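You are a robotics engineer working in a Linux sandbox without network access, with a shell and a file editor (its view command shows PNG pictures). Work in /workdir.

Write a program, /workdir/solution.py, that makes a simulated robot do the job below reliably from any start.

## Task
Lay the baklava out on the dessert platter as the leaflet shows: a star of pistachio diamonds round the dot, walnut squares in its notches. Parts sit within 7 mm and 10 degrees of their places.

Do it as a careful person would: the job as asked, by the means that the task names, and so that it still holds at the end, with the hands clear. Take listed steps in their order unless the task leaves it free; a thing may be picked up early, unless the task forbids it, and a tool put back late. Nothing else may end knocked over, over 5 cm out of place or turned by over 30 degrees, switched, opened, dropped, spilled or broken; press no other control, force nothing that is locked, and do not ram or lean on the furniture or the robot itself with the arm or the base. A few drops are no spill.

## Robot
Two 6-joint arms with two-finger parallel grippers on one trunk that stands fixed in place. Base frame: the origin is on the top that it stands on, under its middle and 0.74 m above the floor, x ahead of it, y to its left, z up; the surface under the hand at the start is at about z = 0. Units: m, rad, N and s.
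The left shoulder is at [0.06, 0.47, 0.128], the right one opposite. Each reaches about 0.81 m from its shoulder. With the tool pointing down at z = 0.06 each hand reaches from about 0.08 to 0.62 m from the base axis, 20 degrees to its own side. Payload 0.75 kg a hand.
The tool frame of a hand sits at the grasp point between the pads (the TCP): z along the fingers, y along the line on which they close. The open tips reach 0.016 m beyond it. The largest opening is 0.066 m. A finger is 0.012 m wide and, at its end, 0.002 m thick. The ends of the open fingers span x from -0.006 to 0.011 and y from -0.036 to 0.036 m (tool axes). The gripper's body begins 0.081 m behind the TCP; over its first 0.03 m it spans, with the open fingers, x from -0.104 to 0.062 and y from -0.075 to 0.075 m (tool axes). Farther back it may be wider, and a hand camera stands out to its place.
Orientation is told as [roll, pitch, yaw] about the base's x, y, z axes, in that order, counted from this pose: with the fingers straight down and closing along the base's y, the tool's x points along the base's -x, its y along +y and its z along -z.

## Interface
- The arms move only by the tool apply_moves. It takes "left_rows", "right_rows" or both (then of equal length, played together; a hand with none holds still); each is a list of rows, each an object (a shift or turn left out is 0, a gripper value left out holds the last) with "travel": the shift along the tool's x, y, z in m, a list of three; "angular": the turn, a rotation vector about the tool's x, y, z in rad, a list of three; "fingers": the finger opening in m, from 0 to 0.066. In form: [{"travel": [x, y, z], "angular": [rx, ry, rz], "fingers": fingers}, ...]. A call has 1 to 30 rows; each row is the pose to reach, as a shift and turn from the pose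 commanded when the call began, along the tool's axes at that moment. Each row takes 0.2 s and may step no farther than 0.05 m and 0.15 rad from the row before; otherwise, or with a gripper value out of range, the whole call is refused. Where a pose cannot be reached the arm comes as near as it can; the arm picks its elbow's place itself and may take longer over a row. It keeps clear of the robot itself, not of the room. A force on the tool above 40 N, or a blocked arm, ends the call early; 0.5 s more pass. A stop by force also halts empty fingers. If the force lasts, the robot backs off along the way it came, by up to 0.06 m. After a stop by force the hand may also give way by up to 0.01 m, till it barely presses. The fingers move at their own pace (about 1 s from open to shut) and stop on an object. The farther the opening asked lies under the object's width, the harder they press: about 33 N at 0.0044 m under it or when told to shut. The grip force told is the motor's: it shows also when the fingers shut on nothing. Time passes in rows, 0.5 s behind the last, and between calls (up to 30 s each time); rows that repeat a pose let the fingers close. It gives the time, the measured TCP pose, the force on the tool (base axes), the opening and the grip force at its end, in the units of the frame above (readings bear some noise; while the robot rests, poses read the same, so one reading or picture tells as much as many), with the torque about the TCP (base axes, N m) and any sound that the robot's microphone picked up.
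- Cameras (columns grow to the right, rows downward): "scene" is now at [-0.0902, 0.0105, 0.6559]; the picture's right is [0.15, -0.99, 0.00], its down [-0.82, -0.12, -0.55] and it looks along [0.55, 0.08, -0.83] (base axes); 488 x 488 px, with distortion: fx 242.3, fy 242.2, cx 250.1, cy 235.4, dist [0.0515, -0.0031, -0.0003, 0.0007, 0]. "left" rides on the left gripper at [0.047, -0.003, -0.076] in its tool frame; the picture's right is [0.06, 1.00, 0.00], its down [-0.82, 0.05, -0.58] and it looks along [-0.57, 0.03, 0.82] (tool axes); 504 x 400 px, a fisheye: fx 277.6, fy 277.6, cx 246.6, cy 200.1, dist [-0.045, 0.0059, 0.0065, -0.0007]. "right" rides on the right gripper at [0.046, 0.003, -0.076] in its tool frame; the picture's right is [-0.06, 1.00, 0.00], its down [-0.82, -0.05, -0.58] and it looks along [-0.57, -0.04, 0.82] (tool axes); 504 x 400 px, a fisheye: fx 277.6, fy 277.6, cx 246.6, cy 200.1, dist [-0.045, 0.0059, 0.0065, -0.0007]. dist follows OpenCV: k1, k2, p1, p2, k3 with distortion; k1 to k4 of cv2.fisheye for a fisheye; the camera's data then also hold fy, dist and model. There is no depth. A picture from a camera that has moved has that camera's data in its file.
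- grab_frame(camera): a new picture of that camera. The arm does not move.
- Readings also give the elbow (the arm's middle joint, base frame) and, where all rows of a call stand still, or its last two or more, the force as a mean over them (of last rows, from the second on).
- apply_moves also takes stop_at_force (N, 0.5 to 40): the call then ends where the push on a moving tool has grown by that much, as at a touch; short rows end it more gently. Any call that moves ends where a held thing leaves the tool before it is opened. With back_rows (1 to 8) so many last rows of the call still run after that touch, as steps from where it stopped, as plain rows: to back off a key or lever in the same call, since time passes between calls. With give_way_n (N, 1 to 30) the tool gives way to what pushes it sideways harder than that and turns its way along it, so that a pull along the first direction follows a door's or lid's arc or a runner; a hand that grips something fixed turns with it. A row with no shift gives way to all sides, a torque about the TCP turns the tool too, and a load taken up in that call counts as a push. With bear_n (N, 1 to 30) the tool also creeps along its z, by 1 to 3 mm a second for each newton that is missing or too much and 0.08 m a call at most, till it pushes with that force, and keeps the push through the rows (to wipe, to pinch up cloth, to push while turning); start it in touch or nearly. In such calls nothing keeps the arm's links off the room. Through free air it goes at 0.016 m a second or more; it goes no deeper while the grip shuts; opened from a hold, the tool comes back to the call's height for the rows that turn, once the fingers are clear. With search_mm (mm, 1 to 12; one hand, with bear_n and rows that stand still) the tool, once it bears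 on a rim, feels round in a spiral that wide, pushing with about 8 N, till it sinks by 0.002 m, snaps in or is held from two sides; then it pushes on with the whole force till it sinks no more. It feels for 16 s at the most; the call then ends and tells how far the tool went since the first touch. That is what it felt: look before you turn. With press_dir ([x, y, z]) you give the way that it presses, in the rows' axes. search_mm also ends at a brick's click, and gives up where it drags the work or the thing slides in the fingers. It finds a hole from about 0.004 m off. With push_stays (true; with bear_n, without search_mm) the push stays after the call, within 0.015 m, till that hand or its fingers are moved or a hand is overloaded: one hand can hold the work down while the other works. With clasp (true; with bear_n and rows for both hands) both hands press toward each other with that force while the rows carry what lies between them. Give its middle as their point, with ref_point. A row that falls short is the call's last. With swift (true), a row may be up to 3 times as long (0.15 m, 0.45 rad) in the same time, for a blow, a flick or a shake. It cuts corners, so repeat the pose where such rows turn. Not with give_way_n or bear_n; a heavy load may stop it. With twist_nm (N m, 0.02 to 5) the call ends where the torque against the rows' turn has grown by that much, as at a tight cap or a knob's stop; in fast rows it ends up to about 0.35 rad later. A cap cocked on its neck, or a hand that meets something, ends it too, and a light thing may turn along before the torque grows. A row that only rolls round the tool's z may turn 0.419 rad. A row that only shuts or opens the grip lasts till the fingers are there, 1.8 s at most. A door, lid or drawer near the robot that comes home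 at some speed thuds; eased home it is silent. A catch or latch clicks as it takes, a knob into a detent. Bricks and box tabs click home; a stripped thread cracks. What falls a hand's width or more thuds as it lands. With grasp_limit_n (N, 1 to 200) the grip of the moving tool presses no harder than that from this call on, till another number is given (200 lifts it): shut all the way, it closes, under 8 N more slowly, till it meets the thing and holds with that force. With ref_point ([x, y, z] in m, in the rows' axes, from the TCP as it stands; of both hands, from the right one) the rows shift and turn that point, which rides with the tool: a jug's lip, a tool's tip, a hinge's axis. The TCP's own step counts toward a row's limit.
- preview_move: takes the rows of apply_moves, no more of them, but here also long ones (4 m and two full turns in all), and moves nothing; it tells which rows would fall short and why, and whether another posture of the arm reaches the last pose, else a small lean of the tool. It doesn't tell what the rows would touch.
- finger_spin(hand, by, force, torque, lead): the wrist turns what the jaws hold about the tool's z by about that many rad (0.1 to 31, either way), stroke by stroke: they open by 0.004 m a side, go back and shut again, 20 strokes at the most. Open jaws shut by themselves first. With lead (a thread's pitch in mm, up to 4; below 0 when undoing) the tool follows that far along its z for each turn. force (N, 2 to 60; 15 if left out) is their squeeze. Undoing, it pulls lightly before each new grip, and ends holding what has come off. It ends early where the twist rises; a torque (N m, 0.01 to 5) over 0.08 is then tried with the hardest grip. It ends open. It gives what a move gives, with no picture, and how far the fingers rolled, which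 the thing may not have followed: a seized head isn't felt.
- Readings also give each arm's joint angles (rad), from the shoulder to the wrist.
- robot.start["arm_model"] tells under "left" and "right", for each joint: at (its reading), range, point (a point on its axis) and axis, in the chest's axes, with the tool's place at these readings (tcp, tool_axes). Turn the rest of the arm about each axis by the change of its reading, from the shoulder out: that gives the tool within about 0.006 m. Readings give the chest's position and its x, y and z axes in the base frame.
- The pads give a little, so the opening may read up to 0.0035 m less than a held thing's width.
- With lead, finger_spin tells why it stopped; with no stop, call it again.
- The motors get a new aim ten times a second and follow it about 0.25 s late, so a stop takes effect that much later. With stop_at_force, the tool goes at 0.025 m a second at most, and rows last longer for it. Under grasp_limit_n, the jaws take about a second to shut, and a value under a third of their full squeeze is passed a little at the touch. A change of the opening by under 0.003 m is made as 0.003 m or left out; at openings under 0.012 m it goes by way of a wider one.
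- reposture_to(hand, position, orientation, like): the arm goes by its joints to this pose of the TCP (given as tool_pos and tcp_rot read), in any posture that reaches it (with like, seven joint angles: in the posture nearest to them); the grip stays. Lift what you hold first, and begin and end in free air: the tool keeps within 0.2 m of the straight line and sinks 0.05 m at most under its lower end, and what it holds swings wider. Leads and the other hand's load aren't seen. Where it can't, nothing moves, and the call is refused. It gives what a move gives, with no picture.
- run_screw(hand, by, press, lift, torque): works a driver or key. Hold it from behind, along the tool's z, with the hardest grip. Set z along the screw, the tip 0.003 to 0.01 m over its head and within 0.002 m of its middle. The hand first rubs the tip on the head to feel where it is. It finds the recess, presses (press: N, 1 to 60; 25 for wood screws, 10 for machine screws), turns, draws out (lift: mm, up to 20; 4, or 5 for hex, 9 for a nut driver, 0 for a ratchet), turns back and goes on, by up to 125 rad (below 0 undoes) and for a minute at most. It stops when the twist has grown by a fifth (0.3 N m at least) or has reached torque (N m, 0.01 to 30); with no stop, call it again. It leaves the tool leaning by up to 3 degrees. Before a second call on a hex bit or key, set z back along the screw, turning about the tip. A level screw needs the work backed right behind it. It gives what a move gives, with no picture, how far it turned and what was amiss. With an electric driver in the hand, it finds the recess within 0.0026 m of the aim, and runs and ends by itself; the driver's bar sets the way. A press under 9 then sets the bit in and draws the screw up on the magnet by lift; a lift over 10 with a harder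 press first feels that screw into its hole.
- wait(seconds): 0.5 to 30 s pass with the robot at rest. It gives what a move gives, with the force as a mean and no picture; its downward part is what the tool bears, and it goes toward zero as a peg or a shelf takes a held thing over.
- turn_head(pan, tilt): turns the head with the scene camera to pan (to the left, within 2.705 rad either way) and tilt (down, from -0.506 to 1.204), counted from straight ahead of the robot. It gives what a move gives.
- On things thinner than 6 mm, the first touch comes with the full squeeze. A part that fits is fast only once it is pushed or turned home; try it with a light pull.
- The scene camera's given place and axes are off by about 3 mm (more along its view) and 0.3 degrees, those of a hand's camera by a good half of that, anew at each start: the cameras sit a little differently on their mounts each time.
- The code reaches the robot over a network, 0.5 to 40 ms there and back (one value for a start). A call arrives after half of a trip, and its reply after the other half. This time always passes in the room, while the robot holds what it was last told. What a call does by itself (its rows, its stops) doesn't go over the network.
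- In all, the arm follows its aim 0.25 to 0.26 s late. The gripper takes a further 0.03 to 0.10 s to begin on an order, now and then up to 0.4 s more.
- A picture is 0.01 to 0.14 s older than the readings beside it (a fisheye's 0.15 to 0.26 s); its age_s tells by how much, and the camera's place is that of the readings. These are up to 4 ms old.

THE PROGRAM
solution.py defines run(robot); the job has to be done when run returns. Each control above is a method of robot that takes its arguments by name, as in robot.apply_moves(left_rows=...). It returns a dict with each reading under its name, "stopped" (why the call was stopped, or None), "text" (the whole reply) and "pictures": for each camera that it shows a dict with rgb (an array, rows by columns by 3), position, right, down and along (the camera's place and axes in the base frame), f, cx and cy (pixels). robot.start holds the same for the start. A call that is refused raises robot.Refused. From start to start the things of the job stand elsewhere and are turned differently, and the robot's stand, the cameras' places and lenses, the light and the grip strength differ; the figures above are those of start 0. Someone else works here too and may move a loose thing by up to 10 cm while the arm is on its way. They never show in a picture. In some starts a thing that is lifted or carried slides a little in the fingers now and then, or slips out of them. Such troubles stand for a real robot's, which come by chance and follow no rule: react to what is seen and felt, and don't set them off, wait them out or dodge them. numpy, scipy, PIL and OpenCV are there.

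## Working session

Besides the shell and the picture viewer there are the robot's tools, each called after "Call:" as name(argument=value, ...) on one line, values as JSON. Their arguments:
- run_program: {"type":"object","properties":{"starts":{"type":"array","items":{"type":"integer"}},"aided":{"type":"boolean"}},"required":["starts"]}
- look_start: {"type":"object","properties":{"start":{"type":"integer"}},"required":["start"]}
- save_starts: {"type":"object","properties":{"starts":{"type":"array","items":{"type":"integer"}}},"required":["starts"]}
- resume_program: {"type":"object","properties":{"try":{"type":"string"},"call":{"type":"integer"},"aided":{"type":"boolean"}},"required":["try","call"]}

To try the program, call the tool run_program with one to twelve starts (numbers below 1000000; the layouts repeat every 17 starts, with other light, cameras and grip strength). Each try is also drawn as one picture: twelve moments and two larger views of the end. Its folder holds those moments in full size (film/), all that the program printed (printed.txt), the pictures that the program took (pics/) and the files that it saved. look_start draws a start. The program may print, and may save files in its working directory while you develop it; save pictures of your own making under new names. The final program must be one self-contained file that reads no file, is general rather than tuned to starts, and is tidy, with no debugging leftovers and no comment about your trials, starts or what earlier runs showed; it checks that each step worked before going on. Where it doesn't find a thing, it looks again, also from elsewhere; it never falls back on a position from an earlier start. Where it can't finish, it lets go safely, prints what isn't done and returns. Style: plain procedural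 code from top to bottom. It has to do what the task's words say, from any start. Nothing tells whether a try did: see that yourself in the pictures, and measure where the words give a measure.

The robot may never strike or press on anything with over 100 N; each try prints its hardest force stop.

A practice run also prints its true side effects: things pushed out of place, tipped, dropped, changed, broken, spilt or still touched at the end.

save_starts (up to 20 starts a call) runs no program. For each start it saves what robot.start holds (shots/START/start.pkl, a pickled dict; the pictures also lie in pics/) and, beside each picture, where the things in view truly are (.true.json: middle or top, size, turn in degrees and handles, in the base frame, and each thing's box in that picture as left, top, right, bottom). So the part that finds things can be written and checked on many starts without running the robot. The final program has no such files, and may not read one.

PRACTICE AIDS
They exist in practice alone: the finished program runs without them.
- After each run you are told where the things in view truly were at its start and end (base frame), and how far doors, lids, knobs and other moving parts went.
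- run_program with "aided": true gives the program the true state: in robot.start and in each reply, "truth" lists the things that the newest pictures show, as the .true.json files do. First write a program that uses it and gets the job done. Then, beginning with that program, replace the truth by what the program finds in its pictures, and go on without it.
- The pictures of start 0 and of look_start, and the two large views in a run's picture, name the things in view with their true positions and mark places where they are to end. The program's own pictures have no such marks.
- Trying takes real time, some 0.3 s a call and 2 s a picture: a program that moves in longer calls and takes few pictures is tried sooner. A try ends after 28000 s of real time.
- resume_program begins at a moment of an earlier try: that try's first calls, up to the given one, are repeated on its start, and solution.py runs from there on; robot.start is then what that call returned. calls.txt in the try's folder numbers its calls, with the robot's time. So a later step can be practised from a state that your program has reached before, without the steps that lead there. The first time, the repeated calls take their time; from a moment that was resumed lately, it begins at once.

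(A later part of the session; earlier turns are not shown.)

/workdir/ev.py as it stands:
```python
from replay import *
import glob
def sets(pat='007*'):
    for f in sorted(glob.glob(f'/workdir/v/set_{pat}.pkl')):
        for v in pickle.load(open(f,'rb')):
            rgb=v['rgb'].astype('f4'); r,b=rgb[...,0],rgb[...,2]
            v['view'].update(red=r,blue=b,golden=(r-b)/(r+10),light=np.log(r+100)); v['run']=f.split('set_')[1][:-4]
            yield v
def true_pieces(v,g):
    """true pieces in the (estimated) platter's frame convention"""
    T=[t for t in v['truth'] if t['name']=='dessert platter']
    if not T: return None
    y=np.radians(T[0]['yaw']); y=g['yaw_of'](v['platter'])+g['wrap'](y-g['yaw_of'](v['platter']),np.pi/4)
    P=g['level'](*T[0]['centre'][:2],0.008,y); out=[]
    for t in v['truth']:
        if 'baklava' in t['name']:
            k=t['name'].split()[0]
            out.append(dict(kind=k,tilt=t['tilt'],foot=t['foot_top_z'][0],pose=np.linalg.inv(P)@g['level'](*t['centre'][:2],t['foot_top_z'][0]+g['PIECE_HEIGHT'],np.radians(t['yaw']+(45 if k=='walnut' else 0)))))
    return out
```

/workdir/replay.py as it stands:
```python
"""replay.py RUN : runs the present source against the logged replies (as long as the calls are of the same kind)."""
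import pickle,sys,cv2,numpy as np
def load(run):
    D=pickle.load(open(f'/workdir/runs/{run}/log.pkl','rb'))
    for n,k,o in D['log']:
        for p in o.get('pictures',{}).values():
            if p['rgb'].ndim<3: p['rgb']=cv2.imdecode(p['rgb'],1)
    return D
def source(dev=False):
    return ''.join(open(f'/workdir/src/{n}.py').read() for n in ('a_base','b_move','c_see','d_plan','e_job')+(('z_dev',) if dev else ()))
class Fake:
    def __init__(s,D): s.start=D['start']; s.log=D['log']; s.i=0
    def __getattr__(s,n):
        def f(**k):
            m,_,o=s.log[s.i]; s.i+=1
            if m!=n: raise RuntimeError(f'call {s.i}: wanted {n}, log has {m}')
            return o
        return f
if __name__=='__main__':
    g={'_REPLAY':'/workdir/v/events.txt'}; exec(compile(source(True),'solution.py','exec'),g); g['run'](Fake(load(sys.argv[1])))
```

```bash
cd /workdir && cat src/c_see.py
```

```text
# ---------------------------------------------------------------- pictures

def camera_pose(picture):
    frame = pose(picture["position"])
    axes = np.array([picture["right"], picture["down"], picture["along"]]).T
    frame[:3, :3] = Rotation.from_matrix(axes).as_matrix()
    return frame


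def make_view(picture, eye):
    """A picture with its lens and pose, and the channels that the measurements work on."""
    rgb = np.asarray(picture["rgb"], np.float32)
    red, blue = rgb[..., 0], rgb[..., 2]
    lens = np.array([[picture["f"], 0, picture["cx"]], [0, picture["fy"], picture["cy"]], [0, 0, 1]])
    clear = np.zeros(red.shape, np.uint8)
    clear[2:-2, 2:-2] = 1
    return {"eye": eye, "lens": lens, "dist": np.array(picture["dist"], float),
            "fisheye": picture["model"] == "fisheye", "inside": clear.copy(), "clear": clear,
            "red": red, "blue": blue, "golden": (red - blue) / (red + 10), "light": np.log(red + 100)}


def without_lines(image):
    """The image with its thin dark lines painted over."""
    return cv2.morphologyEx(image, cv2.MORPH_CLOSE, cv2.getStructuringElement(cv2.MORPH_ELLIPSE, (13, 13)))


def project(view, points):
    """Pixels of points that are given in the camera's frame."""
    across = norm(points[..., :2], axis=-1, keepdims=True) + 1e-12
    angle = np.arctan2(across, points[..., 2:])
    if view["fisheye"]:
        radius, terms = np.minimum(angle, 1.4), view["dist"]
    else:
        radius, terms = np.tan(np.minimum(angle, 1.1)), view["dist"][[0, 1, 4]]
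    radius = radius * np.polyval([*terms[::-1], 1], radius ** 2)
    return points[..., :2] / across * radius * np.diag(view["lens"])[:2] + view["lens"][:2, 2]


def pixels_of(view, frame, points):
    return project(view, apply(inv(view["eye"]) @ frame, points))


def sample(image, pixels):
    return map_coordinates(image, [pixels[..., 1], pixels[..., 0]], order=1, output=np.float32)


def cover(view, pixels):
    """Marks a polygon of the picture as hidden."""
    polygon = [np.round(pixels).astype(np.int32)]
    cv2.fillPoly(view["clear"], polygon, 0)
    cv2.polylines(view["clear"], polygon, True, 0, 3)


def finger_outline(opening):
    """One finger's silhouette in the tool frame, from its knuckle over its tip to its root."""
    points = [(22, 90, -30), (17.3, 17.4, -25), (12.9, 9, -4), (8.82, 1.2, 15.45), (8.82, 0, 15.45),
              (-1.26, 0, 15.45), (-6.04, 0.8, -4), (-20, 5, -60), (-20, 90, -76)]
    return np.array(points) / 1000 + [0, opening / 2, 0]


def hand_view(arm, picture):
    view = make_view(picture, tool_pose(arm) @ arm["mount"])
    points = finger_outline(arm["opening"])
    dense = np.linspace(points, np.roll(points, -1, 0), 8, axis=1).reshape(-1, 3)
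    for side in (1, -1):
        cover(view, pixels_of(view, tool_pose(arm), dense * [1, side, 1]))
    return view


def look(robot, arm):
    return hand_view(arm, robot.grab_frame(camera=arm["name"])["pictures"][arm["name"]])


def from_above(view, image, frame, half, step):
    """The image laid onto the frame's xy plane (rows along x), and where that shows something."""
    ticks = np.arange(-round(half / step), round(half / step) + 1) * step
    points = np.stack(np.broadcast_arrays(ticks[:, None], ticks, 0.0), -1)
    pixels = pixels_of(view, frame, points).astype(np.float32)
    flat = cv2.remap(image, pixels[..., 0], pixels[..., 1], cv2.INTER_LINEAR)
    clear = cv2.remap(view["clear"], pixels[..., 0], pixels[..., 1], cv2.INTER_NEAREST)
    return flat, clear.astype(np.float32), ticks


def in_sight(view, frame, points):
    return sample(view["clear"], pixels_of(view, frame, points)) > 0.99


def profiles(view, image, frame, points, normals, window, order):
    """How much the image falls (order 1) or how high it is (order 0) along each normal.

    Also gives the lines of sight to these spots, in the camera's frame."""
    offsets = np.linspace(-window, window, 81)
    spots = apply(inv(view["eye"]) @ frame, points[:, None] + offsets[:, None] * normals[:, None])
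    pixels = project(view, spots)
    per_pixel = 80 / np.median(norm(pixels[:, -1] - pixels[:, 0], axis=1))
    strength = gaussian_filter1d(sample(image, pixels), 0.7 * per_pixel, order=order, mode="nearest")
    strength *= (-per_pixel) ** order * (sample(view["clear"], pixels) > 0.99)
    return np.maximum(strength, 0), unit(spots)


def peaks_of(strength, sights, least, weights=1.0):
    """The line of sight to each profile's peak, and whether that is strong enough."""
    best, rows = (strength * weights).argmax(1), np.arange(len(strength))
    beside = np.minimum(strength[rows, np.maximum(best - 1, 0)], strength[rows, np.minimum(best + 1, 80)])
    return sights[rows, best], (beside > least) & (best > 2) & (best < 78)


def align(view, frame, points, normals, sights, weights, prior, spread, slack):
    """Moves the frame until its edge points lie on the lines of sight, held to the prior by spread.

    Gives the frame and each point's miss; misses beyond slack count less and less."""
    tangents = np.cross(normals, [0, 0, 1])
    stiffness = 1 / np.square(spread)
    for _ in range(5):
        eye = inv(frame) @ view["eye"]
        across = unit(np.cross(sights @ eye[:3, :3].T, tangents))
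        miss = (across * (points - eye[:3, 3])).sum(1)
        slopes = np.c_[across, np.cross(points, across)]
        weighted = slopes.T * weights / (1 + (miss / slack) ** 2) / 0.0005 ** 2
        away = inv(prior) @ frame
        step = -np.linalg.solve(weighted @ slopes + np.diag(stiffness),
                                weighted @ miss + stiffness * np.r_[away[:3, 3], turn_of(away)])
        frame = frame @ pose(step[:3], step[3:])
    return frame, abs(miss)


def pixel_size(view, frame):
    return norm(view["eye"][:3, 3] - frame[:3, 3]) / view["lens"][0, 0]


def calibrate_mount(arm, picture):
    """Finds where the camera really sits from the outlines of the fingers before a bright ground."""
    points = finger_outline(arm["opening"])
    edges = [points[pair, :] * [1, side, 1] for side in (1, -1) for pair in ([2, 3], [4, 5], [5, 6])]
    mount = arm["mount"].copy()
    for window in (9, 6, 4, 2.5, 2):
        view = make_view(picture, mount)
        light = np.log(np.maximum(view["red"], view["blue"]) + 40)
        offsets = np.linspace(-window, window, 81)
        slopes, misses = [], []
        for (first, last), side in zip(edges, np.repeat([1, -1], 3)):
            spots = first + np.linspace(0.2, 0.85, 12)[:, None] * (last - first)
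            pixels = pixels_of(view, pose(), spots)
            outward = unit((pixels[-1] - pixels[0])[::-1] * [-side, side])
            profile = sample(light, pixels[:, None] + offsets[:, None] * outward)
            step = gaussian_filter1d(profile, 28 / window, order=1, mode="nearest") * 40 / window
            moved = [pixels_of(view, pose(-0.001 * axis), spots) for axis in np.eye(3)]
            good = step.max(1) > 0.08
            slopes.append(((np.array(moved) - pixels) @ outward).T[good])
            misses.append(offsets[step.argmax(1)][good])
        slopes, misses, shift = np.vstack(slopes), np.concatenate(misses), np.zeros(3)
        so_far = (mount - arm["mount"])[:3, 3] * 1000
        for _ in range(8):
            weighted = slopes.T / (1 + ((misses - slopes @ shift) / (window / 4)) ** 2)
            shift = np.linalg.solve(weighted @ slopes + 0.05 * np.eye(3), weighted @ misses - 0.05 * so_far)
        mount[:3, 3] += shift / 1000
    if (abs(misses - slopes @ shift) < 0.5).sum() < 40:
        return False
    arm["mount"] = mount
    return True


# ---------------------------------------------------------------- pieces

def piece_template(kind, yaw, step):
    """Weights of a band inside and a band outside a top's outline."""
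    ticks = np.arange(-round(0.044 / step), round(0.044 / step) + 1) * step
    normals = apply(level(0, 0, 0, yaw), face_normals(kind))
    beyond = (ticks[:, None, None] * normals[:, 0] + ticks[:, None] * normals[:, 1]).max(-1)
    beyond -= width_of(kind) / 2
    inside = np.exp(-0.5 * (beyond / step + 2.2) ** 2 / 1.2 ** 2)
    outside = np.exp(-0.5 * (beyond / step - 1.5) ** 2 / 0.9 ** 2)
    return (inside / inside.sum()).astype(np.float32), (outside / outside.sum()).astype(np.float32)


def match_pieces(view, plane, half, kinds, step=0.001):
    """Rough poses of the tops that lie in this plane, the clearest first."""
    golden, clear, ticks = from_above(view, view["golden"], plane, half, step)
    golden *= clear
    found = []
    for kind in kinds:
        yaws = np.arange(0, SYMMETRY[kind] - 0.01, np.radians(6))
        scores = []
        for yaw in yaws:
            means = []
            for band in piece_template(kind, yaw, step):
                shown = cv2.filter2D(clear, -1, band, borderType=cv2.BORDER_CONSTANT)
                means.append(cv2.filter2D(golden, -1, band, borderType=cv2.BORDER_CONSTANT) / (shown + 1e-3))
            scores.append((means[0] - means[1]) * shown * (shown > 0.55) * (means[0] > 0.3))
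        best, score = np.argmax(scores, 0), np.max(scores, 0)
        peaks = (score == cv2.dilate(score, np.ones((15, 15), np.uint8))) & (score > 0.09)
        for row, column in np.argwhere(peaks):
            frame = plane @ level(ticks[row], ticks[column], 0, yaws[best[row, column]])
            found.append({"kind": kind, "pose": frame, "score": score[row, column]})
    return sorted(found, key=lambda piece: -piece["score"])


def fit_piece(view, piece, spread):
    """Fits a piece's top to its edges, and tells which share of them bears that out and which is in sight.

    Beyond an edge it gets paler (platter, tray) or darker (gap, side face). A side face in full view has
    dark layers of its own; there the edge at its foot helps to tell the top's edge from them."""
    ends = corners(piece["kind"])
    shares = np.linspace(0.12, 0.88, 16)[:, None]
    points = np.vstack([a + shares * (b - a) for a, b in zip(ends, np.roll(ends, -1, 0))])
    normals = np.repeat(face_normals(piece["kind"]), 16, 0)
    frame, pixel = piece["pose"], pixel_size(view, piece["pose"])
    for window, slack in ((0.003, 2.0), (0.002, 1.0), (0.001, 0.5)):
        eye = (inv(frame) @ view["eye"])[:3, 3]
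        side_face = ((eye - points) * normals).sum(1, keepdims=True) / eye[2] * PIECE_HEIGHT / pixel
        paler, sights = profiles(view, view["golden"], frame, points, normals, window + pixel, 1)
        darker = profiles(view, view["light"], frame, points, normals, window + pixel, 1)[0]
        foot = profiles(view, view["golden"], frame, points - [0, 0, PIECE_HEIGHT], normals, window + pixel, 1)[0]
        edge = paler + darker * np.where(side_face > 8, 0.2, 1.1)
        sights, good = peaks_of(edge, sights, 0.02, 0.03 + foot * (side_face > 0))
        frame, miss = align(view, frame, points, normals, sights, good, piece["pose"], spread, slack * pixel)
    support = (good & (miss < 0.0002 + 0.7 * pixel)).reshape(4, 16).mean(1)
    pinned = min(support[0::2].max(), support[1::2].max()) > 0.35
    return {"kind": piece["kind"], "pose": frame, "support": support.mean() * pinned,
            "shown": in_sight(view, frame, points + 2 * pixel * normals).mean()}


def cover_piece(view, piece, margin=0.001):
    top = corners(piece["kind"]) * (1 + 2 * margin / width_of(piece["kind"]))
    pixels = pixels_of(view, piece["pose"], np.vstack([top, top - [0, 0, PIECE_HEIGHT]]))
    cover(view, cv2.convexHull(pixels.astype(np.float32))[:, 0])


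def find_pieces(view, plane, half, spread, known=()):
    """The pieces whose tops lie in this plane, to within the spread; the known ones are tried as well."""
    seeds = [*known, *match_pieces(view, plane, half, HALF_DIAGONALS)]
    pieces = []
    for piece in sorted((fit_piece(view, seed, spread) for seed in seeds), key=lambda fit: -fit["support"]):
        if piece["support"] > max(0.5, 0.7 * piece["shown"]) and body_room(piece, pieces) > -0.003:
            pieces.append(piece)
    return pieces


def follow(view, piece, spread, least):
    """Finds a known piece again near its last pose, if this share of its edges bears it out."""
    view = dict(view, clear=view["inside"])
    seeds = [seed for seed in match_pieces(view, piece["pose"], 0.075, [piece["kind"]])
             if apart(seed["pose"], piece["pose"]) < 0.025]
    best = max((fit_piece(view, seed, spread) for seed in [piece, *seeds[:3]]), key=lambda fit: fit["support"])
    if best["support"] < least:
        return None
    return dict(best, pose=turned_like(piece["kind"], best["pose"], piece["pose"]))


# ---------------------------------------------------------------- platter

def match_platter(view, near, half):
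    """The likeliest pose of the platter's white disc within half of a pose."""
    step = 0.002
    plane = level(*near[:2, 3], FLOOR_Z + RIM_RISE)
    white = np.log(view["blue"] + 20)
    white, clear, ticks = from_above(view, white, plane, half + 0.16, step)
    white = cv2.GaussianBlur(cv2.morphologyEx(white, cv2.MORPH_CLOSE, np.ones((5, 5), np.uint8)), (0, 0), 1.0)
    rise_x, rise_y = np.gradient(white)
    scale = cv2.erode(clear, np.ones((5, 5), np.uint8)) / np.maximum(np.hypot(rise_x, rise_y), 0.12)
    x, y = np.mgrid[-82:83, -82:83] * step
    radius = np.hypot(x, y) + 1e-9
    band = np.exp(-0.5 * ((radius - RIM_RADIUS) / 0.003) ** 2) / radius
    votes = -sum(cv2.filter2D(rise * scale, -1, band * along, borderType=cv2.BORDER_CONSTANT)
                 for rise, along in ((rise_x, x), (rise_y, y)))
    row, column = np.unravel_index(votes.argmax(), votes.shape)
    return level(near[0, 3] + ticks[row], near[1, 3] + ticks[column], FLOOR_Z, yaw_of(near))


def fit_platter(view, rough, spread):
    """Fits the platter to its outer edge and its blue ring: (how many points bear that out, pose)."""
    ways = circle(180)
    rim, ring = ways * RIM_RADIUS + [0, 0, RIM_RISE], ways * RING_RADIUS
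    ground = without_lines(view["red"])
    plain = cv2.dilate(view["golden"], np.ones((5, 5), np.uint8)) < 0.42
    ink = (1 - view["red"] / (ground + 1)) * plain * (ground > 70)
    white = np.log(without_lines(view["blue"]) + 60)
    frame, pixel = rough, pixel_size(view, rough)
    for window, slack in ((0.012, 6.0), (0.009, 3.0), (0.006, 2.0), (0.004, 1.0), (0.002, 0.7)):
        to_rim, on_rim = peaks_of(*profiles(view, white, frame, rim, ways, window + pixel, 1), 0.06)
        to_ring, on_ring = peaks_of(*profiles(view, ink, frame, ring, ways, window + pixel, 0), 0.12)
        from_within = ways @ (inv(frame) @ view["eye"])[:3, 3] < RIM_RADIUS
        good = np.r_[on_rim & from_within, on_ring & (window < 0.008)]
        frame, miss = align(view, frame, np.vstack([rim, ring]), np.vstack([ways, ways]),
                            np.vstack([to_rim, to_ring]), good * 0.5, rough, spread, slack * pixel)
    on_rim, on_ring = (good & (miss < 0.0003 + 0.6 * pixel)).reshape(2, -1).sum(1)
    shown = (from_within & in_sight(view, frame, rim)).sum()
    return (on_rim + on_ring) * (on_rim >= max(18, 0.6 * shown)), frame


def rim_turn(view, platter):
    """By how much the platter is turned from this pose, going by the pattern on its rim."""
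    radii = (0.129 + 0.001 * np.arange(16))[:, None, None]
    points = circle(896) * radii + (0.005 + 0.3 * (radii - 0.138)) * [0, 0, 1]
    pixels = pixels_of(view, platter @ level(0, 0, 0, RIM_WAVES_TURN), points)
    shown = ((sample(view["clear"], pixels) > 0.99) & (sample(view["golden"], pixels) < 0.4)).all(0)
    shown = minimum_filter1d(shown, 17, mode="wrap")
    if shown.mean() < 0.04:
        return 0.0
    band = sample(view["red"], pixels)
    waves = np.fft.rfft((band / (uniform_filter1d(band, 16, mode="wrap") + 1) - 1) * shown) / shown.sum()
    fine, coarse = (waves[:, count] @ RIM_WAVES[count].conj() for count in (56, 32))
    if abs(fine) < 0.012:
        return 0.0
    turns = (np.arange(-3, 4) * 2 * np.pi - np.angle(fine)) / 56
    return turns[np.argmax((coarse * np.exp(32j * turns)).real / 0.03 - (turns / 0.14) ** 2)]


def measure_platter(arm, view, world, spread):
    """Finds the platter in a hand's picture. As it lies level at a known height, it also shows how far
    the hand truly leans and hangs from its readings; the arm and the view are set right by that."""
    seeds = world["platter"], match_platter(view, world["platter"], 0.12)
    support, platter = max((fit_platter(view, seed, spread) for seed in seeds), key=lambda fit: fit[0])
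    if support < 45:
        return False
    in_camera = inv(view["eye"]) @ platter
    arm["tilt"] += apply(level(0, 0, 0, -azimuth(arm, arm["read"])), np.cross(platter[:3, 2], [0, 0, 1]))
    arm["drop"] += (tool_pose(arm) @ arm["mount"] @ in_camera)[2, 3] - FLOOR_Z
    view["eye"] = tool_pose(arm) @ arm["mount"]
    platter = level(*(view["eye"] @ in_camera)[:2, 3], FLOOR_Z, yaw_of(world["platter"]))
    world["platter"] = platter @ level(0, 0, 0, rim_turn(view, platter))
    return True


def pieces_on_platter(view, world):
    """The pieces that stand on the platter, in its frame."""
    tops = raised(world["platter"], PIECE_HEIGHT)
    pieces = find_pieces(view, tops, 0.15, ON_LEVEL, [in_base(world, piece) for piece in world["laid"] + places()])
    return [on_platter(world, piece) for piece in pieces if apart(piece["pose"], tops) < 0.14]


def pastry_blobs(view, world, pieces):
    """Where pastry shows on the platter that is none of these pieces, in the platter's frame."""
    for piece in pieces:
        cover_piece(view, in_base(world, piece), 0.002)
    golden, clear, ticks = from_above(view, view["golden"], raised(world["platter"], PIECE_HEIGHT), 0.14, 0.001)
    pastry = (golden > 0.4) & (clear > 0) & (np.hypot(ticks[:, None], ticks) < 0.13)
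    pastry = cv2.morphologyEx(pastry.astype(np.uint8), cv2.MORPH_OPEN, np.ones((7, 7), np.uint8))
    _, _, stats, middles = cv2.connectedComponentsWithStats(pastry)
    return [level(*(ticks[0] + 0.001 * middle[::-1]), PIECE_HEIGHT)
            for stat, middle in zip(stats[1:], middles[1:]) if stat[cv2.CC_STAT_AREA] > 200]
```

```bash
cd /workdir && cat src/d_plan.py src/z_dev.py
```

```text
# ---------------------------------------------------------------- planning

def spot(kind, radius, direction, turn=0.0):
    """A piece's pose on the platter, in the platter's frame."""
    frame = level(0, 0, 0, np.radians(direction)) @ level(radius, 0, PIECE_HEIGHT, np.radians(turn))
    return {"kind": kind, "pose": frame}


def places():
    return [dict(spot(kind, radius, direction), step=step)
            for step, (kind, radius, directions) in enumerate(STEPS) for direction in directions]


def handover_spots(kind):
    """Spots in the star's notches where a piece can wait, askew, for the other hand."""
    return [spot(kind, radius, 22.5 + 45 * notch, turn) for notch in range(8)
            for radius, turn in {"pistachio": [(0.095, 90), (0.08, 90)], "walnut": [(0.093, 45)]}[kind]]


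def in_base(world, piece):
    return dict(piece, pose=world["platter"] @ piece["pose"])


def on_platter(world, piece):
    return dict(piece, pose=inv(world["platter"]) @ piece["pose"])


def off_place(piece, place):
    """How far (m) and by how much (rad) a piece lies off a place."""
    turn = wrap(yaw_of(piece["pose"]) - yaw_of(place["pose"]), SYMMETRY[place["kind"]])
    return apart(piece["pose"], place["pose"]), abs(turn)


def fills(piece, place):
    distance, turn = off_place(piece, place)
    return piece["kind"] == place["kind"] and distance < PLACE_TOLERANCE[0] and turn < PLACE_TOLERANCE[1]


def grasp_pose(kind, face, lean):
    """The tool's pose in the piece's frame: the pads on this face and the opposite one, at their middle."""
    normal = face_normals(kind)[face]
    facing = level(0, 0, -GRIP_DEPTH / 2, np.arctan2(normal[1], normal[0]) - np.pi / 2)
    return facing @ pose(turn=(0, -lean, 0)) @ TOOL_DOWN @ pose((-PAD_X, 0, GRIP_DEPTH / 2 - TIP_Z))


def finger_prints(piece, grasp):
    """The room that the two fingers take beside a piece, at the height of its top."""
    tips = apply(grasp, TIP_CORNERS)
    edges = np.array([[-0.23, 0, -1], [0.23, 0, -1]]) @ grasp[:3, :3].T
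    lengths = -tips[:, 2:] / edges[:, 2:]
    across = unit(grasp[:3, 1] * [1, 1, 0])
    ends = tips + lengths * edges
    ends -= np.outer(ends @ across, across)
    near = width_of(piece["kind"]) / 2
    far = near + TIP_THICKNESS + FINGER_TAPER * lengths.max()
    return [apply(piece["pose"], np.vstack([ends + near * way, ends[::-1] + far * way]))[:, :2]
            for way in (across, -across)]


def finger_room(piece, grasp, others):
    """How far the fingers can open on either side of a piece before they meet another."""
    return min((gap(finger, outline(other)) for finger in finger_prints(piece, grasp) for other in others),
               default=np.inf)


def body_room(piece, others, shifts=np.zeros(2)):
    room = np.full(shifts.shape[:-1], 0.02)
    for other in others:
        room = np.minimum(room, gap(outline(piece), outline(other), shifts))
    return room


def eased(place, others):
    """The place, shifted just enough to keep the piece clear of the others."""
    shifts = np.mgrid[-16:17, -16:17].reshape(2, -1).T * MOST_SHIFT / 16
    shifts = shifts[norm(shifts, axis=1) <= MOST_SHIFT]
    lack = np.maximum(BODY_ROOM - body_room(place, others, shifts), 0)
    cost = norm(shifts - LOOSENESS * place["pose"][:2, 3], axis=1) ** 2 + 8 * lack ** 2
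    shift = np.r_[shifts[cost.argmin()], 0]
    return dict(place, pose=pose(shift) @ place["pose"], shift=shift)


def drawn_in(landing):
    """An eased place with only a little of its shift left, for a piece that is in between its neighbours."""
    surplus = 1 - LASTING_SHIFT / max(norm(landing["shift"]), LASTING_SHIFT)
    return dict(landing, pose=pose(-surplus * landing["shift"]) @ landing["pose"])


def cheapest(options):
    """Of (cost, choice) pairs the one that costs least; (inf, None) if none can be done."""
    return min([(np.inf, None), *options], key=lambda option: option[0])


def reach_cost(arm, tool, spare):
    """Infinite where the hand can't both hover over this pose and come down to it."""
    if not (in_reach(arm, tool, spare) and in_reach(arm, raised(tool, CARRY_HEIGHT), spare)):
        return np.inf
    return 0.1 * abs(roll_of(arm, tool)) + 2000 * max(norm(wrist_offset(arm, tool)) - 0.555, 0) ** 2


def best_landing(arm, world, place, grasp, spare):
    """The best way round to set a piece that is held so down at a place: (cost, the piece as it will stand)."""
    landings = [dict(place, pose=place["pose"] @ level(0, 0, 0, turn))
                for turn in np.arange(0, 2 * np.pi - 0.01, SYMMETRY[place["kind"]])]
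    return cheapest((reach_cost(arm, world["platter"] @ landing["pose"] @ grasp, spare), landing)
                    for landing in landings)


def best_grasp(arm, world, piece, around, place):
    """The best grasp with which this arm takes a piece, from among those around it, to a place: (cost, grasp)."""
    options = []
    for lean in LEANS:
        for face in range(4):
            grasp = grasp_pose(piece["kind"], face, lean)
            cost = 4 * abs(lean) + reach_cost(arm, piece["pose"] @ grasp, 0.006)
            if cost < cheapest(options)[0]:
                cost += 200 * max(0.004 - finger_room(piece, grasp, around), 0)
                options.append((cost + best_landing(arm, world, place, grasp, 0.006)[0], grasp))
    return cheapest(options)


def free_spots(kind, others, place):
    """The handover spots that are free, and clear of the place that is to be filled."""
    return [waiting for waiting in handover_spots(kind) if body_room(waiting, [*others, place]) > 0.002]


def plan_move(arms, world, piece, around, place, others):
    """How a piece gets on its way to a place: (arm, grasp, where it is set down), or None.

    If no arm reaches both with ease, one sets it down on the platter where the other can take it on."""
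    options = []
    for arm in arms:
        cost, grasp = best_grasp(arm, world, piece, around, place)
        options.append((cost - HANDOVER_COST, (arm, grasp, place)))
    beside = [in_base(world, other) for other in others]
    for giver, taker in (arms, arms[::-1]):
        for waiting in free_spots(piece["kind"], others, place):
            if cheapest(options)[0] > 0 and body_room(in_base(world, waiting), [piece]) > 0:
                cost, grasp = best_grasp(giver, world, piece, around, waiting)
                if cost < cheapest(options)[0]:
                    cost += best_grasp(taker, world, in_base(world, waiting), beside, place)[0]
                    options.append((cost, (giver, grasp, waiting)))
    return cheapest(options)[1]


def way_round(arm, world, landing, goal):
    """The tool's poses up to a goal over the landing. They lead round the laid pieces rather than over them."""
    ring = apply(world["platter"], np.vstack([0.12 * circle(16), 0.16 * circle(16)]))
    stops = [pose((*(point - goal[:3, 3])[:2], 0)) @ goal for point in ring]
    stops = [stop for stop in stops if in_reach(arm, stop, 0.015) and abs(roll_of(arm, stop) - roll_of(arm, goal)) < 1]
    stops = [tool_pose(arm), *stops, goal]
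    shifts = np.array([(stop - goal)[:2, 3] for stop in stops])
    legs = np.linspace(shifts[:, None], shifts, 24)
    over = body_room(in_base(world, landing), [in_base(world, piece) for piece in world["laid"]], legs) < -0.006
    costs = 0.06 + norm(legs[-1] - legs[0], axis=-1) * (1 + 8 * over.mean(0))
    before = dijkstra(costs, indices=0, return_predecessors=True)[1]
    way = [len(stops) - 1]
    while before[way[0]] > 0:
        way.insert(0, before[way[0]])
    return [stops[index] for index in way]




# ================= dev only =================
import pickle as _pk, time as _tm, traceback as _tb
_LOG=[]; _EV=[]; _T=[0.0]
def _ev(*a):
    s=' '.join(str(x) for x in a); _EV.append((len(_LOG),s))
def print(*a,**k):
    _ev('PRINT',*a); __builtins__['print'](*a,**k) if isinstance(__builtins__,dict) else __builtins__.print(*a,**k)
class _Proxy:
    def __init__(s,r):
        s.r=r; s.start=dict(r.start)
        if not {'left','right'}<=set(s.start.get('pictures',{})):
            s.start.update(r.wait(seconds=0.5)); s.start['pictures']={h:r.grab_frame(camera=h)['pictures'][h] for h in ('left','right')}
    def __getattr__(s,n):
        def f(**k):
            o=getattr(s.r,n)(**k); _LOG.append((n,k,o)); _T[0]=o.get('time_s',_T[0]); return o
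        return f
def _mm(T): return np.round(T[:3,3]*1000,1).tolist()
def _wrap(name,fmt):
    g=globals(); f=g[name]
    def w(*a,**k):
        o=f(*a,**k)
        try:
            t=fmt(o,*a,**k)
            if t: _ev(name,t)
        except Exception as e: _ev(name,'fmt error',repr(e))
        return o
    g[name]=w
def _deg(v): return np.round(np.degrees(v),1).tolist()
def _f_travel(o,robot,arm,*goals,**k):
    m=tool_pose(arm)
    return f"{arm['name']} {o} goal {_mm(goals[-1])} err {np.round((m-goals[-1])[:3,3]*1000,1).tolist()} rot {_deg(turn_of(m@inv(goals[-1])))} w {arm['opening']} t {_T[0]}"
_wrap('travel',_f_travel)
_wrap('recover',lambda o,r,arm:arm['name'])
_wrap('set_fingers',lambda o,r,arm,op:f"{op:.4f} -> {arm['opening']} at {_mm(tool_pose(arm))}")
_wrap('calibrate_mount',lambda o,arm,p:f"{arm['name']} {o} {_mm(arm['mount'])}")
_wrap('measure_platter',lambda o,arm,v,w,s:f"{arm['name']} {o} {_mm(w['platter'])} yaw {np.degrees(yaw_of(w['platter'])):.1f} tilt {_deg(arm['tilt'][:2])} drop {arm['drop']*1000:.1f}")
_wrap('follow',lambda o,v,p,s,l:'None' if o is None else f"s {o['support']:.2f} {_mm(o['pose'])} moved {np.round((o['pose']-p['pose'])[:3,3]*1000,1).tolist()} rot {_deg(turn_of(o['pose']@inv(p['pose'])))} n {_deg(o['pose'][:2,2])}")
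def _laid(w):
    out=[]
    for p in w['laid']:
        d,t=min((off_place(p,pl) for pl in places() if pl['kind']==p['kind']))
        out.append(f"{p['kind'][0]}{np.degrees(np.arctan2(p['pose'][1,3],p['pose'][0,3]))%360:.0f}:{d*1000:.1f}/{np.degrees(t):.0f}")
    return f"n={len(out)} blobs {[_mm(b)[:2] for b in w['blobs']]} yaw {np.degrees(yaw_of(w['platter'])):.1f} "+' '.join(sorted(out))
_W={}
def _f_survey(o,r,arms,arm,w):
    _W['w']=w; _W['arms']=arms; return f"{o} {_laid(w)}"
_wrap('survey',_f_survey)
_wrap('find_supply',lambda o,r,a,w,k:f"{k} {None if o[0] is None else _mm(o[0]['pose'])} around {len(o[1])}")
_wrap('plan_move',lambda o,arms,w,p,ar,pl,ot:'None' if o is None else f"{o[0]['name']} lean {np.degrees(np.arcsin(o[1][2,0])):.0f} place {_mm(pl['pose'])} {'direct' if o[2] is pl else 'via '+str(_mm(o[2]['pose']))}")
_wrap('pick',lambda o,*a:str(o is not None))
_wrap('put_back',lambda o,*a:'!')
_wrap('hover',lambda o,r,arms,arm,w,pl,tw:'None' if o is None else f"shift {np.round((o['pose']-pl['pose'])[:2,3]*1000,1).tolist()} body {body_room(o,w['laid'])*1000:.1f} finger {min(99,finger_room(o,arm['load']['grasp'],w['laid'])*1000):.0f} depth {-apply(arm['load']['grasp'],(PAD_X,0,TIP_Z))[2]*1000:.1f}")
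_wrap('left_to_go',lambda o,*a:f"{o[0]*1000:.1f} {o[1]*1000:.1f}")
for _n in ('slip_in','lower_to_floor','lower_to_tops'): _wrap(_n,lambda o,*a:str(o))
_wrap('let_go',lambda o,*a:'.')
_run=run
def run(robot):
    t0=_tm.process_time()
    robot=_Proxy(robot)
    try: _run(robot)
    except Exception: print(_tb.format_exc())
    for n,k,o in _LOG:
        for p in o.get('pictures',{}).values(): p['rgb']=cv2.imencode('.png',p['rgb'])[1] if not globals().get('_REPLAY') else p['rgb']
    if not globals().get('_REPLAY'): _pk.dump(dict(start=robot.start,log=_LOG),open('log.pkl','wb'))
    open(globals().get('_REPLAY') or 'events.txt','w').write('\n'.join(f'{i} {s}' for i,s in _EV)+'\n')
    print('calls',len(_LOG),'pics',sum(n=='grab_frame' for n,_,_ in _LOG),'sim',_T[0],'cpu',round(_tm.process_time()-t0),'stops',[(i+1,o['stopped'][:40]) for i,(_,_,o) in enumerate(_LOG) if o.get('stopped')])
    if _W: print(_laid(_W['w']))
```

```bash
cd /workdir && cat src/e_job.py; cat e6.py
```

```text
# ---------------------------------------------------------------- looking round

def take_turn(robot, arms, arm):
    for other in arms:
        if other is not arm or drifted(arm) and not arm["load"]:
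            park(robot, other)


def distance_to(arm, frame):
    return norm(frame[:2, 3] - arm["shoulder"][:2])


def nearest_arm(arms, frame):
    return min(arms, key=lambda arm: distance_to(arm, frame))


def face(robot, arms, arm, target, distance=0.29, swing=0.0):
    """Points the hand's camera at a target from this distance, as steeply as the arm reaches."""
    take_turn(robot, arms, arm)
    way = target[:2, 3] - arm["shoulder"][:2]
    ahead = arm["mount"][:3, 3] + distance * np.array([-np.sin(0.3), 0, np.cos(0.3)])
    for lean in np.radians(np.arange(0, 37, 4)):
        goal = (level(*target[:3, 3], np.arctan2(way[1], way[0])) @ pose(turn=(0, -lean, 0))
                @ level(0, 0, 0, swing) @ TOOL_DOWN @ pose(-ahead))
        if in_reach(arm, goal, 0.015):
            return travel(robot, arm, goal, opening=None if arm["load"] else FULL_OPENING)
    return False


def scene_view(robot, arms):
    take_turn(robot, arms, None)
    picture = robot.grab_frame(camera="scene")["pictures"]["scene"]
    return make_view(picture, camera_pose(picture))


def spot_platter(robot, arms, world):
    table = level(0.35, 0, 0, yaw_of(world["platter"]))
    world["platter"] = match_platter(scene_view(robot, arms), table, 0.3)


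def calibrate(robot, arms, arm, world):
    """Learns the camera's place on the hand and the hand's true lean, over the white platter."""
    for swing in (0.0, 0.0, 0.6, -0.6):
        if face(robot, arms, arm, world["platter"], 0.22, swing):
            picture = robot.grab_frame(camera=arm["name"])["pictures"][arm["name"]]
            if calibrate_mount(arm, picture) and measure_platter(arm, hand_view(arm, picture), world, UNKNOWN):
                return True
        spot_platter(robot, arms, world)
    return False


def view_platter(robot, arms, arm, world, swing):
    """A measured picture of the whole platter, or None. An empty hand leaves a far platter to the other."""
    for turn in (swing, swing, swing + 0.4, swing - 0.4):
        aimed = world["platter"]
        if distance_to(arm, aimed) > 0.59 and not arm["load"]:
            arm = nearest_arm(arms, aimed)
        if face(robot, arms, arm, aimed, swing=turn):
            view = look(robot, arm)
            if holds(arm):
                cover_piece(view, held_piece(arm))
            if measure_platter(arm, view, world, UNKNOWN):
                if apart(aimed, world["platter"]) < 0.025:
                    return view
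                continue
        spot_platter(robot, arms, world)
    return None


def survey(robot, arms, arm, world):
    """Notes what lies on the platter. Looks from further sides while glare or a finger may hide something."""
    found, hidden = [], world["laid"]
    for swing in (0.0, 0.8, -0.8):
        view = view_platter(robot, arms, arm, world, swing)
        if view is None:
            return False
        hidden = [piece for piece in hidden
                  if not in_sight(view, in_base(world, piece)["pose"], 0.8 * corners(piece["kind"])).all()]
        found += [piece for piece in pieces_on_platter(view, world) if body_room(piece, found) > -0.003]
        hidden = [piece for piece in hidden if body_room(piece, found) > -0.003]
        world["blobs"] = pastry_blobs(view, world, found + hidden)
        if not world["blobs"] and all(near_any(piece, found) for piece in world["laid"]):
            break
    world["laid"] = found + hidden
    return True


def off_platter(world, pieces):
    return [piece for piece in pieces if apart(piece["pose"], world["platter"]) > 0.14]


def scene_leads(robot, arms, kind):
    """Where the scene camera shows something like a piece; what looks most like this kind comes first."""
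    leads = []
    for lead in match_pieces(scene_view(robot, arms), level(0.3, 0, TRAY_TOPS), 0.64, HALF_DIAGONALS, 0.002):
        way = lead["pose"][:2, 3] - nearest_arm(arms, lead["pose"])["shoulder"][:2]
        if way[0] > 0.02 and 0.12 < norm(way) < 0.66 and not near_any(lead, leads):
            leads.append(lead)
    return sorted(leads, key=lambda lead: -lead["score"] * (2 if lead["kind"] == kind else 1))


def find_supply(robot, arms, world, kind):
    """A piece of this kind that lies off the platter, and its neighbours.

    Looks first where such pieces were last seen, then wherever the scene camera shows something like
    one. A piece counts only when two views agree on it, which rules out the leaflet's drawings."""
    for from_scene in (False, True):
        leads = off_platter(world, scene_leads(robot, arms, kind) if from_scene else world["supply"][kind])
        for _ in range(14 if from_scene else 3):
            if not leads:
                break
            target = level(*leads[0]["pose"][:2, 3], TRAY_TOPS)
            arm = nearest_arm(arms, target)
            seen = []
            if face(robot, arms, arm, target):
                seen = find_pieces(look(robot, arm), target, 0.17, NEARLY_LEVEL)
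            wanted = [piece for piece in off_platter(world, seen) if piece["kind"] == kind]
            wanted.sort(key=lambda piece: apart(piece["pose"], world["platter"]))
            for piece in wanted:
                if any(apart(piece["pose"], lead["pose"]) < 0.025 for lead in leads):
                    world["supply"][kind] = [other for other in wanted if other is not piece] + [
                        lead for lead in leads if not from_scene and not near_any(lead, seen)]
                    return piece, [other for other in seen if other is not piece]
            leads = wanted + [lead for lead in leads[1:] if not near_any(lead, seen)]
    return None, []


def near_any(piece, others):
    return any(apart(piece["pose"], other["pose"]) < 0.03 for other in others)


# ---------------------------------------------------------------- handling

def holds(arm):
    """Whether the fingers still stand as far apart as the load is wide."""
    if arm["load"] and abs(arm["opening"] - width_of(arm["load"]["kind"])) > 0.004:
        arm["load"] = None
    return arm["load"] is not None


def held_piece(arm):
    return {"kind": arm["load"]["kind"], "pose": tool_pose(arm) @ inv(arm["load"]["grasp"])}


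def let_go(robot, arm, play):
    """Opens each finger by this much and draws them straight up."""
    set_fingers(robot, arm, min(arm["opening"] + 0.0007 + 2 * play, FULL_OPENING))
    arm["load"] = None
    rise(robot, arm, CARRY_HEIGHT)


def pick(robot, arm, piece, grasp, around):
    """Takes a piece by two opposite faces and lifts it. Gives where it stood, or None."""
    kind = piece["kind"]
    play = np.clip(finger_room(piece, grasp, around) - 0.001, LEAST_PLAY, 0.007)
    path, within = [raised(piece["pose"] @ grasp, CARRY_HEIGHT)], 0.006
    for _ in range(6):
        if not settle(robot, arm, *path, within=within, opening=width_of(kind) + 2 * play):
            break
        piece = follow(look(robot, arm), piece, NEARLY_LEVEL, 0.5)
        if piece is None:
            break
        goal = piece["pose"] @ grasp
        aside, above = apart(goal, tool_pose(arm)), tool_pose(arm)[2, 3] - goal[2, 3]
        if above < 0.005 and aside < 0.004:
            if max(aside, abs(above)) > 0.0013 and not settle(robot, arm, goal):
                break
            arm["load"] = {"kind": kind, "grasp": grasp}
            if not (set_fingers(robot, arm, 0.0) and holds(arm)):
                let_go(robot, arm, play)
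                return None
            rise(robot, arm, CARRY_HEIGHT)
            return piece["pose"] if holds(arm) else None
        if above < 0.008 and aside > play:
            path = [raised(tool_pose(arm), 0.025), raised(goal, 0.025)]
        elif above > 0.02 and (play < 0.005 or aside > 0.015):
            path, within = [raised(goal, 0.025), raised(goal, 0.014)], 0.0012
        else:
            path, within = [raised(goal, min(above, 0.02)), goal], 0.003
    rise(robot, arm, CARRY_HEIGHT)
    return None


def check_load(robot, arm, world):
    """Measures in one picture how the piece sits in the hand, and tells whether the platter showed too."""
    view = look(robot, arm)
    held = follow(view, held_piece(arm), IN_HAND, 0.4)
    if held:
        arm["load"]["grasp"] = inv(held["pose"]) @ tool_pose(arm)
    cover_piece(view, held_piece(arm))
    return measure_platter(arm, view, world, NEARLY_LEVEL)


def tool_for(arm, world, landing, height):
    """The tool's pose that holds the piece this high over its landing."""
    return world["platter"] @ raised(landing["pose"], height) @ arm["load"]["grasp"]


def left_to_go(arm, world, landing):
    """How far aside of its landing and how high over it the held piece is."""
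    offset = (on_platter(world, held_piece(arm))["pose"] - landing["pose"])[:3, 3]
    return norm(offset[:2]), offset[2]


def choose_landing(arm, world, place, to_wait):
    """How the held piece will stand at its place or, if that is blocked or out of reach, at a free spot."""
    grasp, others = arm["load"]["grasp"], world["laid"]
    landing = best_landing(arm, world, eased(place, others), grasp, 0.0)[1]
    if landing and not to_wait and body_room(landing, others) > 0.0005:
        return landing
    return cheapest(best_landing(arm, world, eased(waiting, others), grasp, 0.003)
                    for waiting in free_spots(place["kind"], others, place))[1]


def hover(robot, arms, arm, world, place, to_wait):
    """Carries the piece over its landing and makes sure that the platter is still there. Gives the landing."""
    landing = choose_landing(arm, world, place, to_wait)
    for _ in range(5):
        if landing is None:
            break
        expected = world["platter"]
        settle(robot, arm, *way_round(arm, world, landing, tool_for(arm, world, landing, CARRY_HEIGHT)), within=0.005)
        if not holds(arm):
            break
        stayed = check_load(robot, arm, world) and apart(expected, world["platter"]) < 0.022
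        if not (stayed or view_platter(robot, arms, arm, world, 0.0) and holds(arm)):
            break
        landing = choose_landing(arm, world, place, to_wait)
        if stayed and landing and left_to_go(arm, world, landing)[0] < 0.008:
            if norm(turn_of(inv(tool_pose(arm)) @ tool_for(arm, world, landing, 0))) < 0.15:
                return landing
    return None


def move_and_check(robot, arm, world, *path, touching=False):
    """Moves the held piece and measures it anew. Tells whether the move went through with the piece."""
    went = travel(robot, arm, *path, touching=touching)
    return went and holds(arm) and check_load(robot, arm, world)


def slip_in(robot, arm, world, landing):
    """Lines the piece up over its neighbours and lowers it a little way between them."""
    if not settle(robot, arm, tool_for(arm, world, landing, PIECE_HEIGHT + 0.008), within=0.002):
        return False
    for _ in range(2):
        if not (holds(arm) and move_and_check(robot, arm, world, tool_for(arm, world, landing, LINE_UP_HEIGHT))):
            return False
        if left_to_go(arm, world, landing)[1] < PIECE_HEIGHT - 0.001:
            return True
    return False


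def lower_to_floor(robot, arm, world, landing):
    """Sets the piece straight down, and again if it comes to stand aside. Tells whether it stands there."""
    path = []
    for attempt in range(3):
        if not move_and_check(robot, arm, world, *path, tool_for(arm, world, landing, -0.001), touching=True):
            return False
        above = left_to_go(arm, world, landing)[1]
        if above > 0.002 and not move_and_check(robot, arm, world, raised(tool_pose(arm), -above), touching=True):
            return False
        aside, above = left_to_go(arm, world, landing)
        if aside < 0.0016 + 0.0006 * attempt and above < 0.003 + 0.001 * attempt:
            return True
        path = [raised(tool_pose(arm), 0.01), tool_for(arm, world, landing, 0.01)]
    return False


def lower_to_tops(robot, arm, world, landing):
    """Lowers the piece till the fingertips are just over its neighbours' tops. Tells whether it hangs there."""
    for attempt in range(5):
        if not move_and_check(robot, arm, world, tool_for(arm, world, landing, release_height(arm))):
            return False
        aside, above = left_to_go(arm, world, landing)
        if aside < 0.0013 + 0.0003 * attempt and -0.001 < above - release_height(arm) < 0.0015 + 0.0005 * attempt:
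            return True
    return False


def release_height(arm):
    return TIP_CLEARANCE - apply(arm["load"]["grasp"], TIP_CORNERS)[:, 2].min()


def lift_load(robot, arm):
    """Takes the held piece back up to the height at which it is carried."""
    lacking = FLOOR_Z + PIECE_HEIGHT + CARRY_HEIGHT - held_piece(arm)["pose"][2, 3]
    if lacking > 0.003:
        rise(robot, arm, lacking)


def put_down(robot, arms, arm, world, place):
    """Sets the held piece down at its place or, failing that, at a free spot of the platter.

    The fingers swing out as they open, so they stay out of gaps in which they would strike a neighbour."""
    for to_wait in (False, False, True):
        landing = hover(robot, arms, arm, world, place, to_wait)
        if landing and slip_in(robot, arm, world, landing):
            landing = drawn_in(landing)
            room = finger_room(landing, arm["load"]["grasp"], world["laid"]) - FINGER_SWING
            if (lower_to_floor if room > LEAST_PLAY else lower_to_tops)(robot, arm, world, landing):
                let_go(robot, arm, np.clip(room, LEAST_PLAY, 0.004))
                world["laid"].append(landing)
                return
        if holds(arm):
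            lift_load(robot, arm)
        if not holds(arm):
            return


def put_back(robot, arm, origin):
    """Sets the held piece down where it was taken."""
    goal = origin @ arm["load"]["grasp"]
    lift_load(robot, arm)
    if settle(robot, arm, raised(goal, CARRY_HEIGHT), raised(goal, LINE_UP_HEIGHT)):
        travel(robot, arm, goal, touching=True)
    let_go(robot, arm, LEAST_PLAY)


# ---------------------------------------------------------------- the job

def open_places(world):
    return [place for place in places() if not any(fills(piece, place) for piece in world["laid"])]


def strays(world):
    return [piece for piece in world["laid"] if not any(fills(piece, place) for place in places())]


def take_from_platter(world, stray):
    world["laid"] = [piece for piece in world["laid"] if piece is not stray]
    return in_base(world, stray), [in_base(world, piece) for piece in world["laid"]]


def next_move(robot, arms, world):
    """The piece to move next, its neighbours and its place. Pieces that lie just off their places come
    first, then the leaflet's steps in order, each from the far side to the near one."""
    todo = open_places(world)
    for place in todo:
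        for stray in strays(world):
            distance, turn = off_place(stray, place)
            if stray["kind"] == place["kind"] and distance < 0.013 and turn < 0.5:
                return *take_from_platter(world, stray), place
    todo = [place for place in todo if place["step"] == todo[0]["step"]]
    waiting = [stray for stray in strays(world) if stray["kind"] == todo[0]["kind"]]
    if waiting:
        piece, around = take_from_platter(world, waiting[0])
    else:
        piece, around = find_supply(robot, arms, world, todo[0]["kind"])
        if piece is None:
            return None, [], None
        world["source"] = piece["pose"]
    return piece, around, max(todo, key=lambda place: apart(in_base(world, place)["pose"], world["source"]))


def run(robot):
    arms = [make_arm(robot, name) for name in ("left", "right")]
    world = {"platter": level(0, 0, 0), "source": level(0, 0, 0), "laid": [], "blobs": [],
             "supply": {kind: [] for kind in HALF_DIAGONALS}}
    for arm in arms:
        set_aim(robot, arm, park_pose(arm))
        arm["parked"] = True
    spot_platter(robot, arms, world)
    for arm in arms[::-1]:
        if not calibrate(robot, arms, arm, world):
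            print("not calibrated")
    for _ in range(36):
        if not survey(robot, arms, arm, world):
            print("no platter")
            break
        if not open_places(world):
            break
        piece, around, place = next_move(robot, arms, world)
        if piece is None:
            print("no supply")
            break
        plan = plan_move(arms, world, piece, around, place, world["laid"])
        if plan is None:
            print("no plan")
            break
        arm, grasp, landing = plan
        take_turn(robot, arms, arm)
        origin = pick(robot, arm, piece, grasp, around)
        if holds(arm):
            put_down(robot, arms, arm, world, landing)
        if holds(arm):
            put_back(robot, arm, origin)
    take_turn(robot, arms, None)
from ev import *
import time
exec(source())
LOOSE=(0.02,0.02,0.01,0.25,0.25,0.2)
def find_askew(view,near,kinds):
    planes=[near,raised(near,0.027)]+[raised(near,0.003)@pose(turn=0.35*way) for way in circle(6)]
    seeds=[s for plane in planes for s in [s for s in match_pieces(view,plane,0.07,kinds) if apart(s['pose'],near)<0.03][:3]]
    return sorted((fit_piece(view,fit_piece(view,s,LOOSE),LOOSE) for s in seeds),key=lambda f:-f['support'])
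rng=np.random.default_rng(0)
for pat in ('014_start5','017*','018*'):
  for v in sets(pat):
    if not v['truth']: continue
    for t in v['truth']:
        if 'bakl' in t['name'] and (3<t['tilt']<60 or 0.045<t['centre'][2]<0.052) and v['arm']['opening']>0.05:
            c=np.array(t['centre']); near=level(*(c[:2]+rng.normal(0,0.006,2)),0.033); d=norm(v['view']['eye'][:3,3]-c)
            if d>0.24 or not in_sight(v['view'],level(*c+[0,0,0.012]),circle(8)*0.025).all(): continue
            F=find_askew(v['view'],near,[t['name'].split()[0]]); out=''; seen=[]
            for f in F:
                if any(norm(f['pose'][:3,3]-s)<0.005 for s in seen): continue
                seen.append(f['pose'][:3,3]); m=apply(f['pose'],(0,0,-0.0116))
                if len(seen)<3: out+=f" | s {f['support']:.2f} sh {f['shown']:.2f} err {np.round((m-c)*1000).astype(int).tolist()} tilt {np.degrees(np.arccos(f['pose'][2,2])):.0f}"
            print(v['run'],v['i'],t['name'][0],'z',c[2],'tilt',t['tilt'],f'd {d:.2f}',out)
```

```bash
cd /workdir && ls runs | tail -30 | tr '\n' ' '; echo; ls v | head -50 | tr '\n' ' '; echo; cat ev.py mkset.py ed.py; cat show.py
```

```text
005_start9 006_start9 007_start11 007_start15 007_start2 007_start5 008_start0 008_start1 008_start16 008_start5 009_start1 010_start1 010_start16 011_start0 011_start1 011_start16 012_start0 012_start16 013_start0 013_start1 014_start0 014_start1 014_start16 014_start3 014_start5 014_start8 015_start1 016_start1 017_start1 018_start1 
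V15.pkl a.png events_014_start0.txt events_014_start1.txt events_014_start16.txt events_014_start3.txt events_014_start5.txt events_014_start8.txt h0.png h1.png h2.png leaf1.png leaf2.png moves_014_start0.pkl moves_014_start1.pkl moves_014_start16.pkl moves_014_start3.pkl moves_014_start5.pkl moves_014_start8.pkl o1.txt o2.txt sc0.png sc1.png sc2.png set_007_start11.pkl set_007_start15.pkl set_007_start2.pkl set_007_start5.pkl set_008_start0.pkl set_008_start1.pkl set_008_start16.pkl set_008_start5.pkl set_014_start5.pkl set_017_start1.pkl set_018_start1.pkl 
from replay import *
import glob
def sets(pat='007*'):
    for f in sorted(glob.glob(f'/workdir/v/set_{pat}.pkl')):
        for v in pickle.load(open(f,'rb')):
            rgb=v['rgb'].astype('f4'); r,b=rgb[...,0],rgb[...,2]
            v['view'].update(red=r,blue=b,golden=(r-b)/(r+10),light=np.log(r+100)); v['run']=f.split('set_')[1][:-4]
            yield v
def true_pieces(v,g):
    """true pieces in the (estimated) platter's frame convention"""
    T=[t for t in v['truth'] if t['name']=='dessert platter']
    if not T: return None
    y=np.radians(T[0]['yaw']); y=g['yaw_of'](v['platter'])+g['wrap'](y-g['yaw_of'](v['platter']),np.pi/4)
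    P=g['level'](*T[0]['centre'][:2],0.008,y); out=[]
    for t in v['truth']:
        if 'baklava' in t['name']:
            k=t['name'].split()[0]
            out.append(dict(kind=k,tilt=t['tilt'],foot=t['foot_top_z'][0],pose=np.linalg.inv(P)@g['level'](*t['centre'][:2],t['foot_top_z'][0]+g['PIECE_HEIGHT'],np.radians(t['yaw']+(45 if k=='walnut' else 0)))))
    return out
"""mkset.py RUN.. : stores the hand views with truth in v/set_RUN.pkl"""
from views import *
exec(source())
for run in sys.argv[1:]:
    V=views(run,globals())
    for v in V:
        for k in ('red','blue','golden','light'): v['view'].pop(k)
    pickle.dump(V,open(f'v/set_{run}.pkl','wb'))
    print(run,len(V),sum(bool(v['ok']) for v in V))
def sub(f,a,b):
    f='/workdir/src/'+f; s=open(f).read(); assert s.count(a)==1,(f,a,s.count(a)); open(f,'w').write(s.replace(a,b))
def between(f,a,b,new):
    f='/workdir/src/'+f; s=open(f).read(); i=s.index(a); j=s.index(b,i) if b else len(s); open(f,'w').write(s[:i]+new+s[j:])
"""show.py run:call[,call..] ... -> v/a.png montage (raw pictures from log.pkl)"""
import sys,cv2,pickle,numpy as np
ims=[]
for a in sys.argv[1:]:
    run,calls=a.split(':')
    L=pickle.load(open(f'/workdir/runs/{run}/log.pkl','rb'))['log']
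    for c in calls.split(','):
        i=int(c)-1
        while not L[i][2].get('pictures'): i-=1
        p=list(L[i][2]['pictures'].values())[0]
        im=cv2.resize(cv2.imdecode(p['rgb'],1)[...,::-1].copy(),(504,400))
        ims.append(cv2.putText(im,f'{run[-7:]} {i+1}',(5,390),0,0.6,(0,255,0),2))
n=4 if len(ims)>6 else 3 if len(ims)>4 else min(len(ims),2); ims+=[0*ims[0]]*(-len(ims)%n)
cv2.imwrite('/workdir/v/a.png',np.vstack([np.hstack(ims[i:i+n]) for i in range(0,len(ims),n)]))
```

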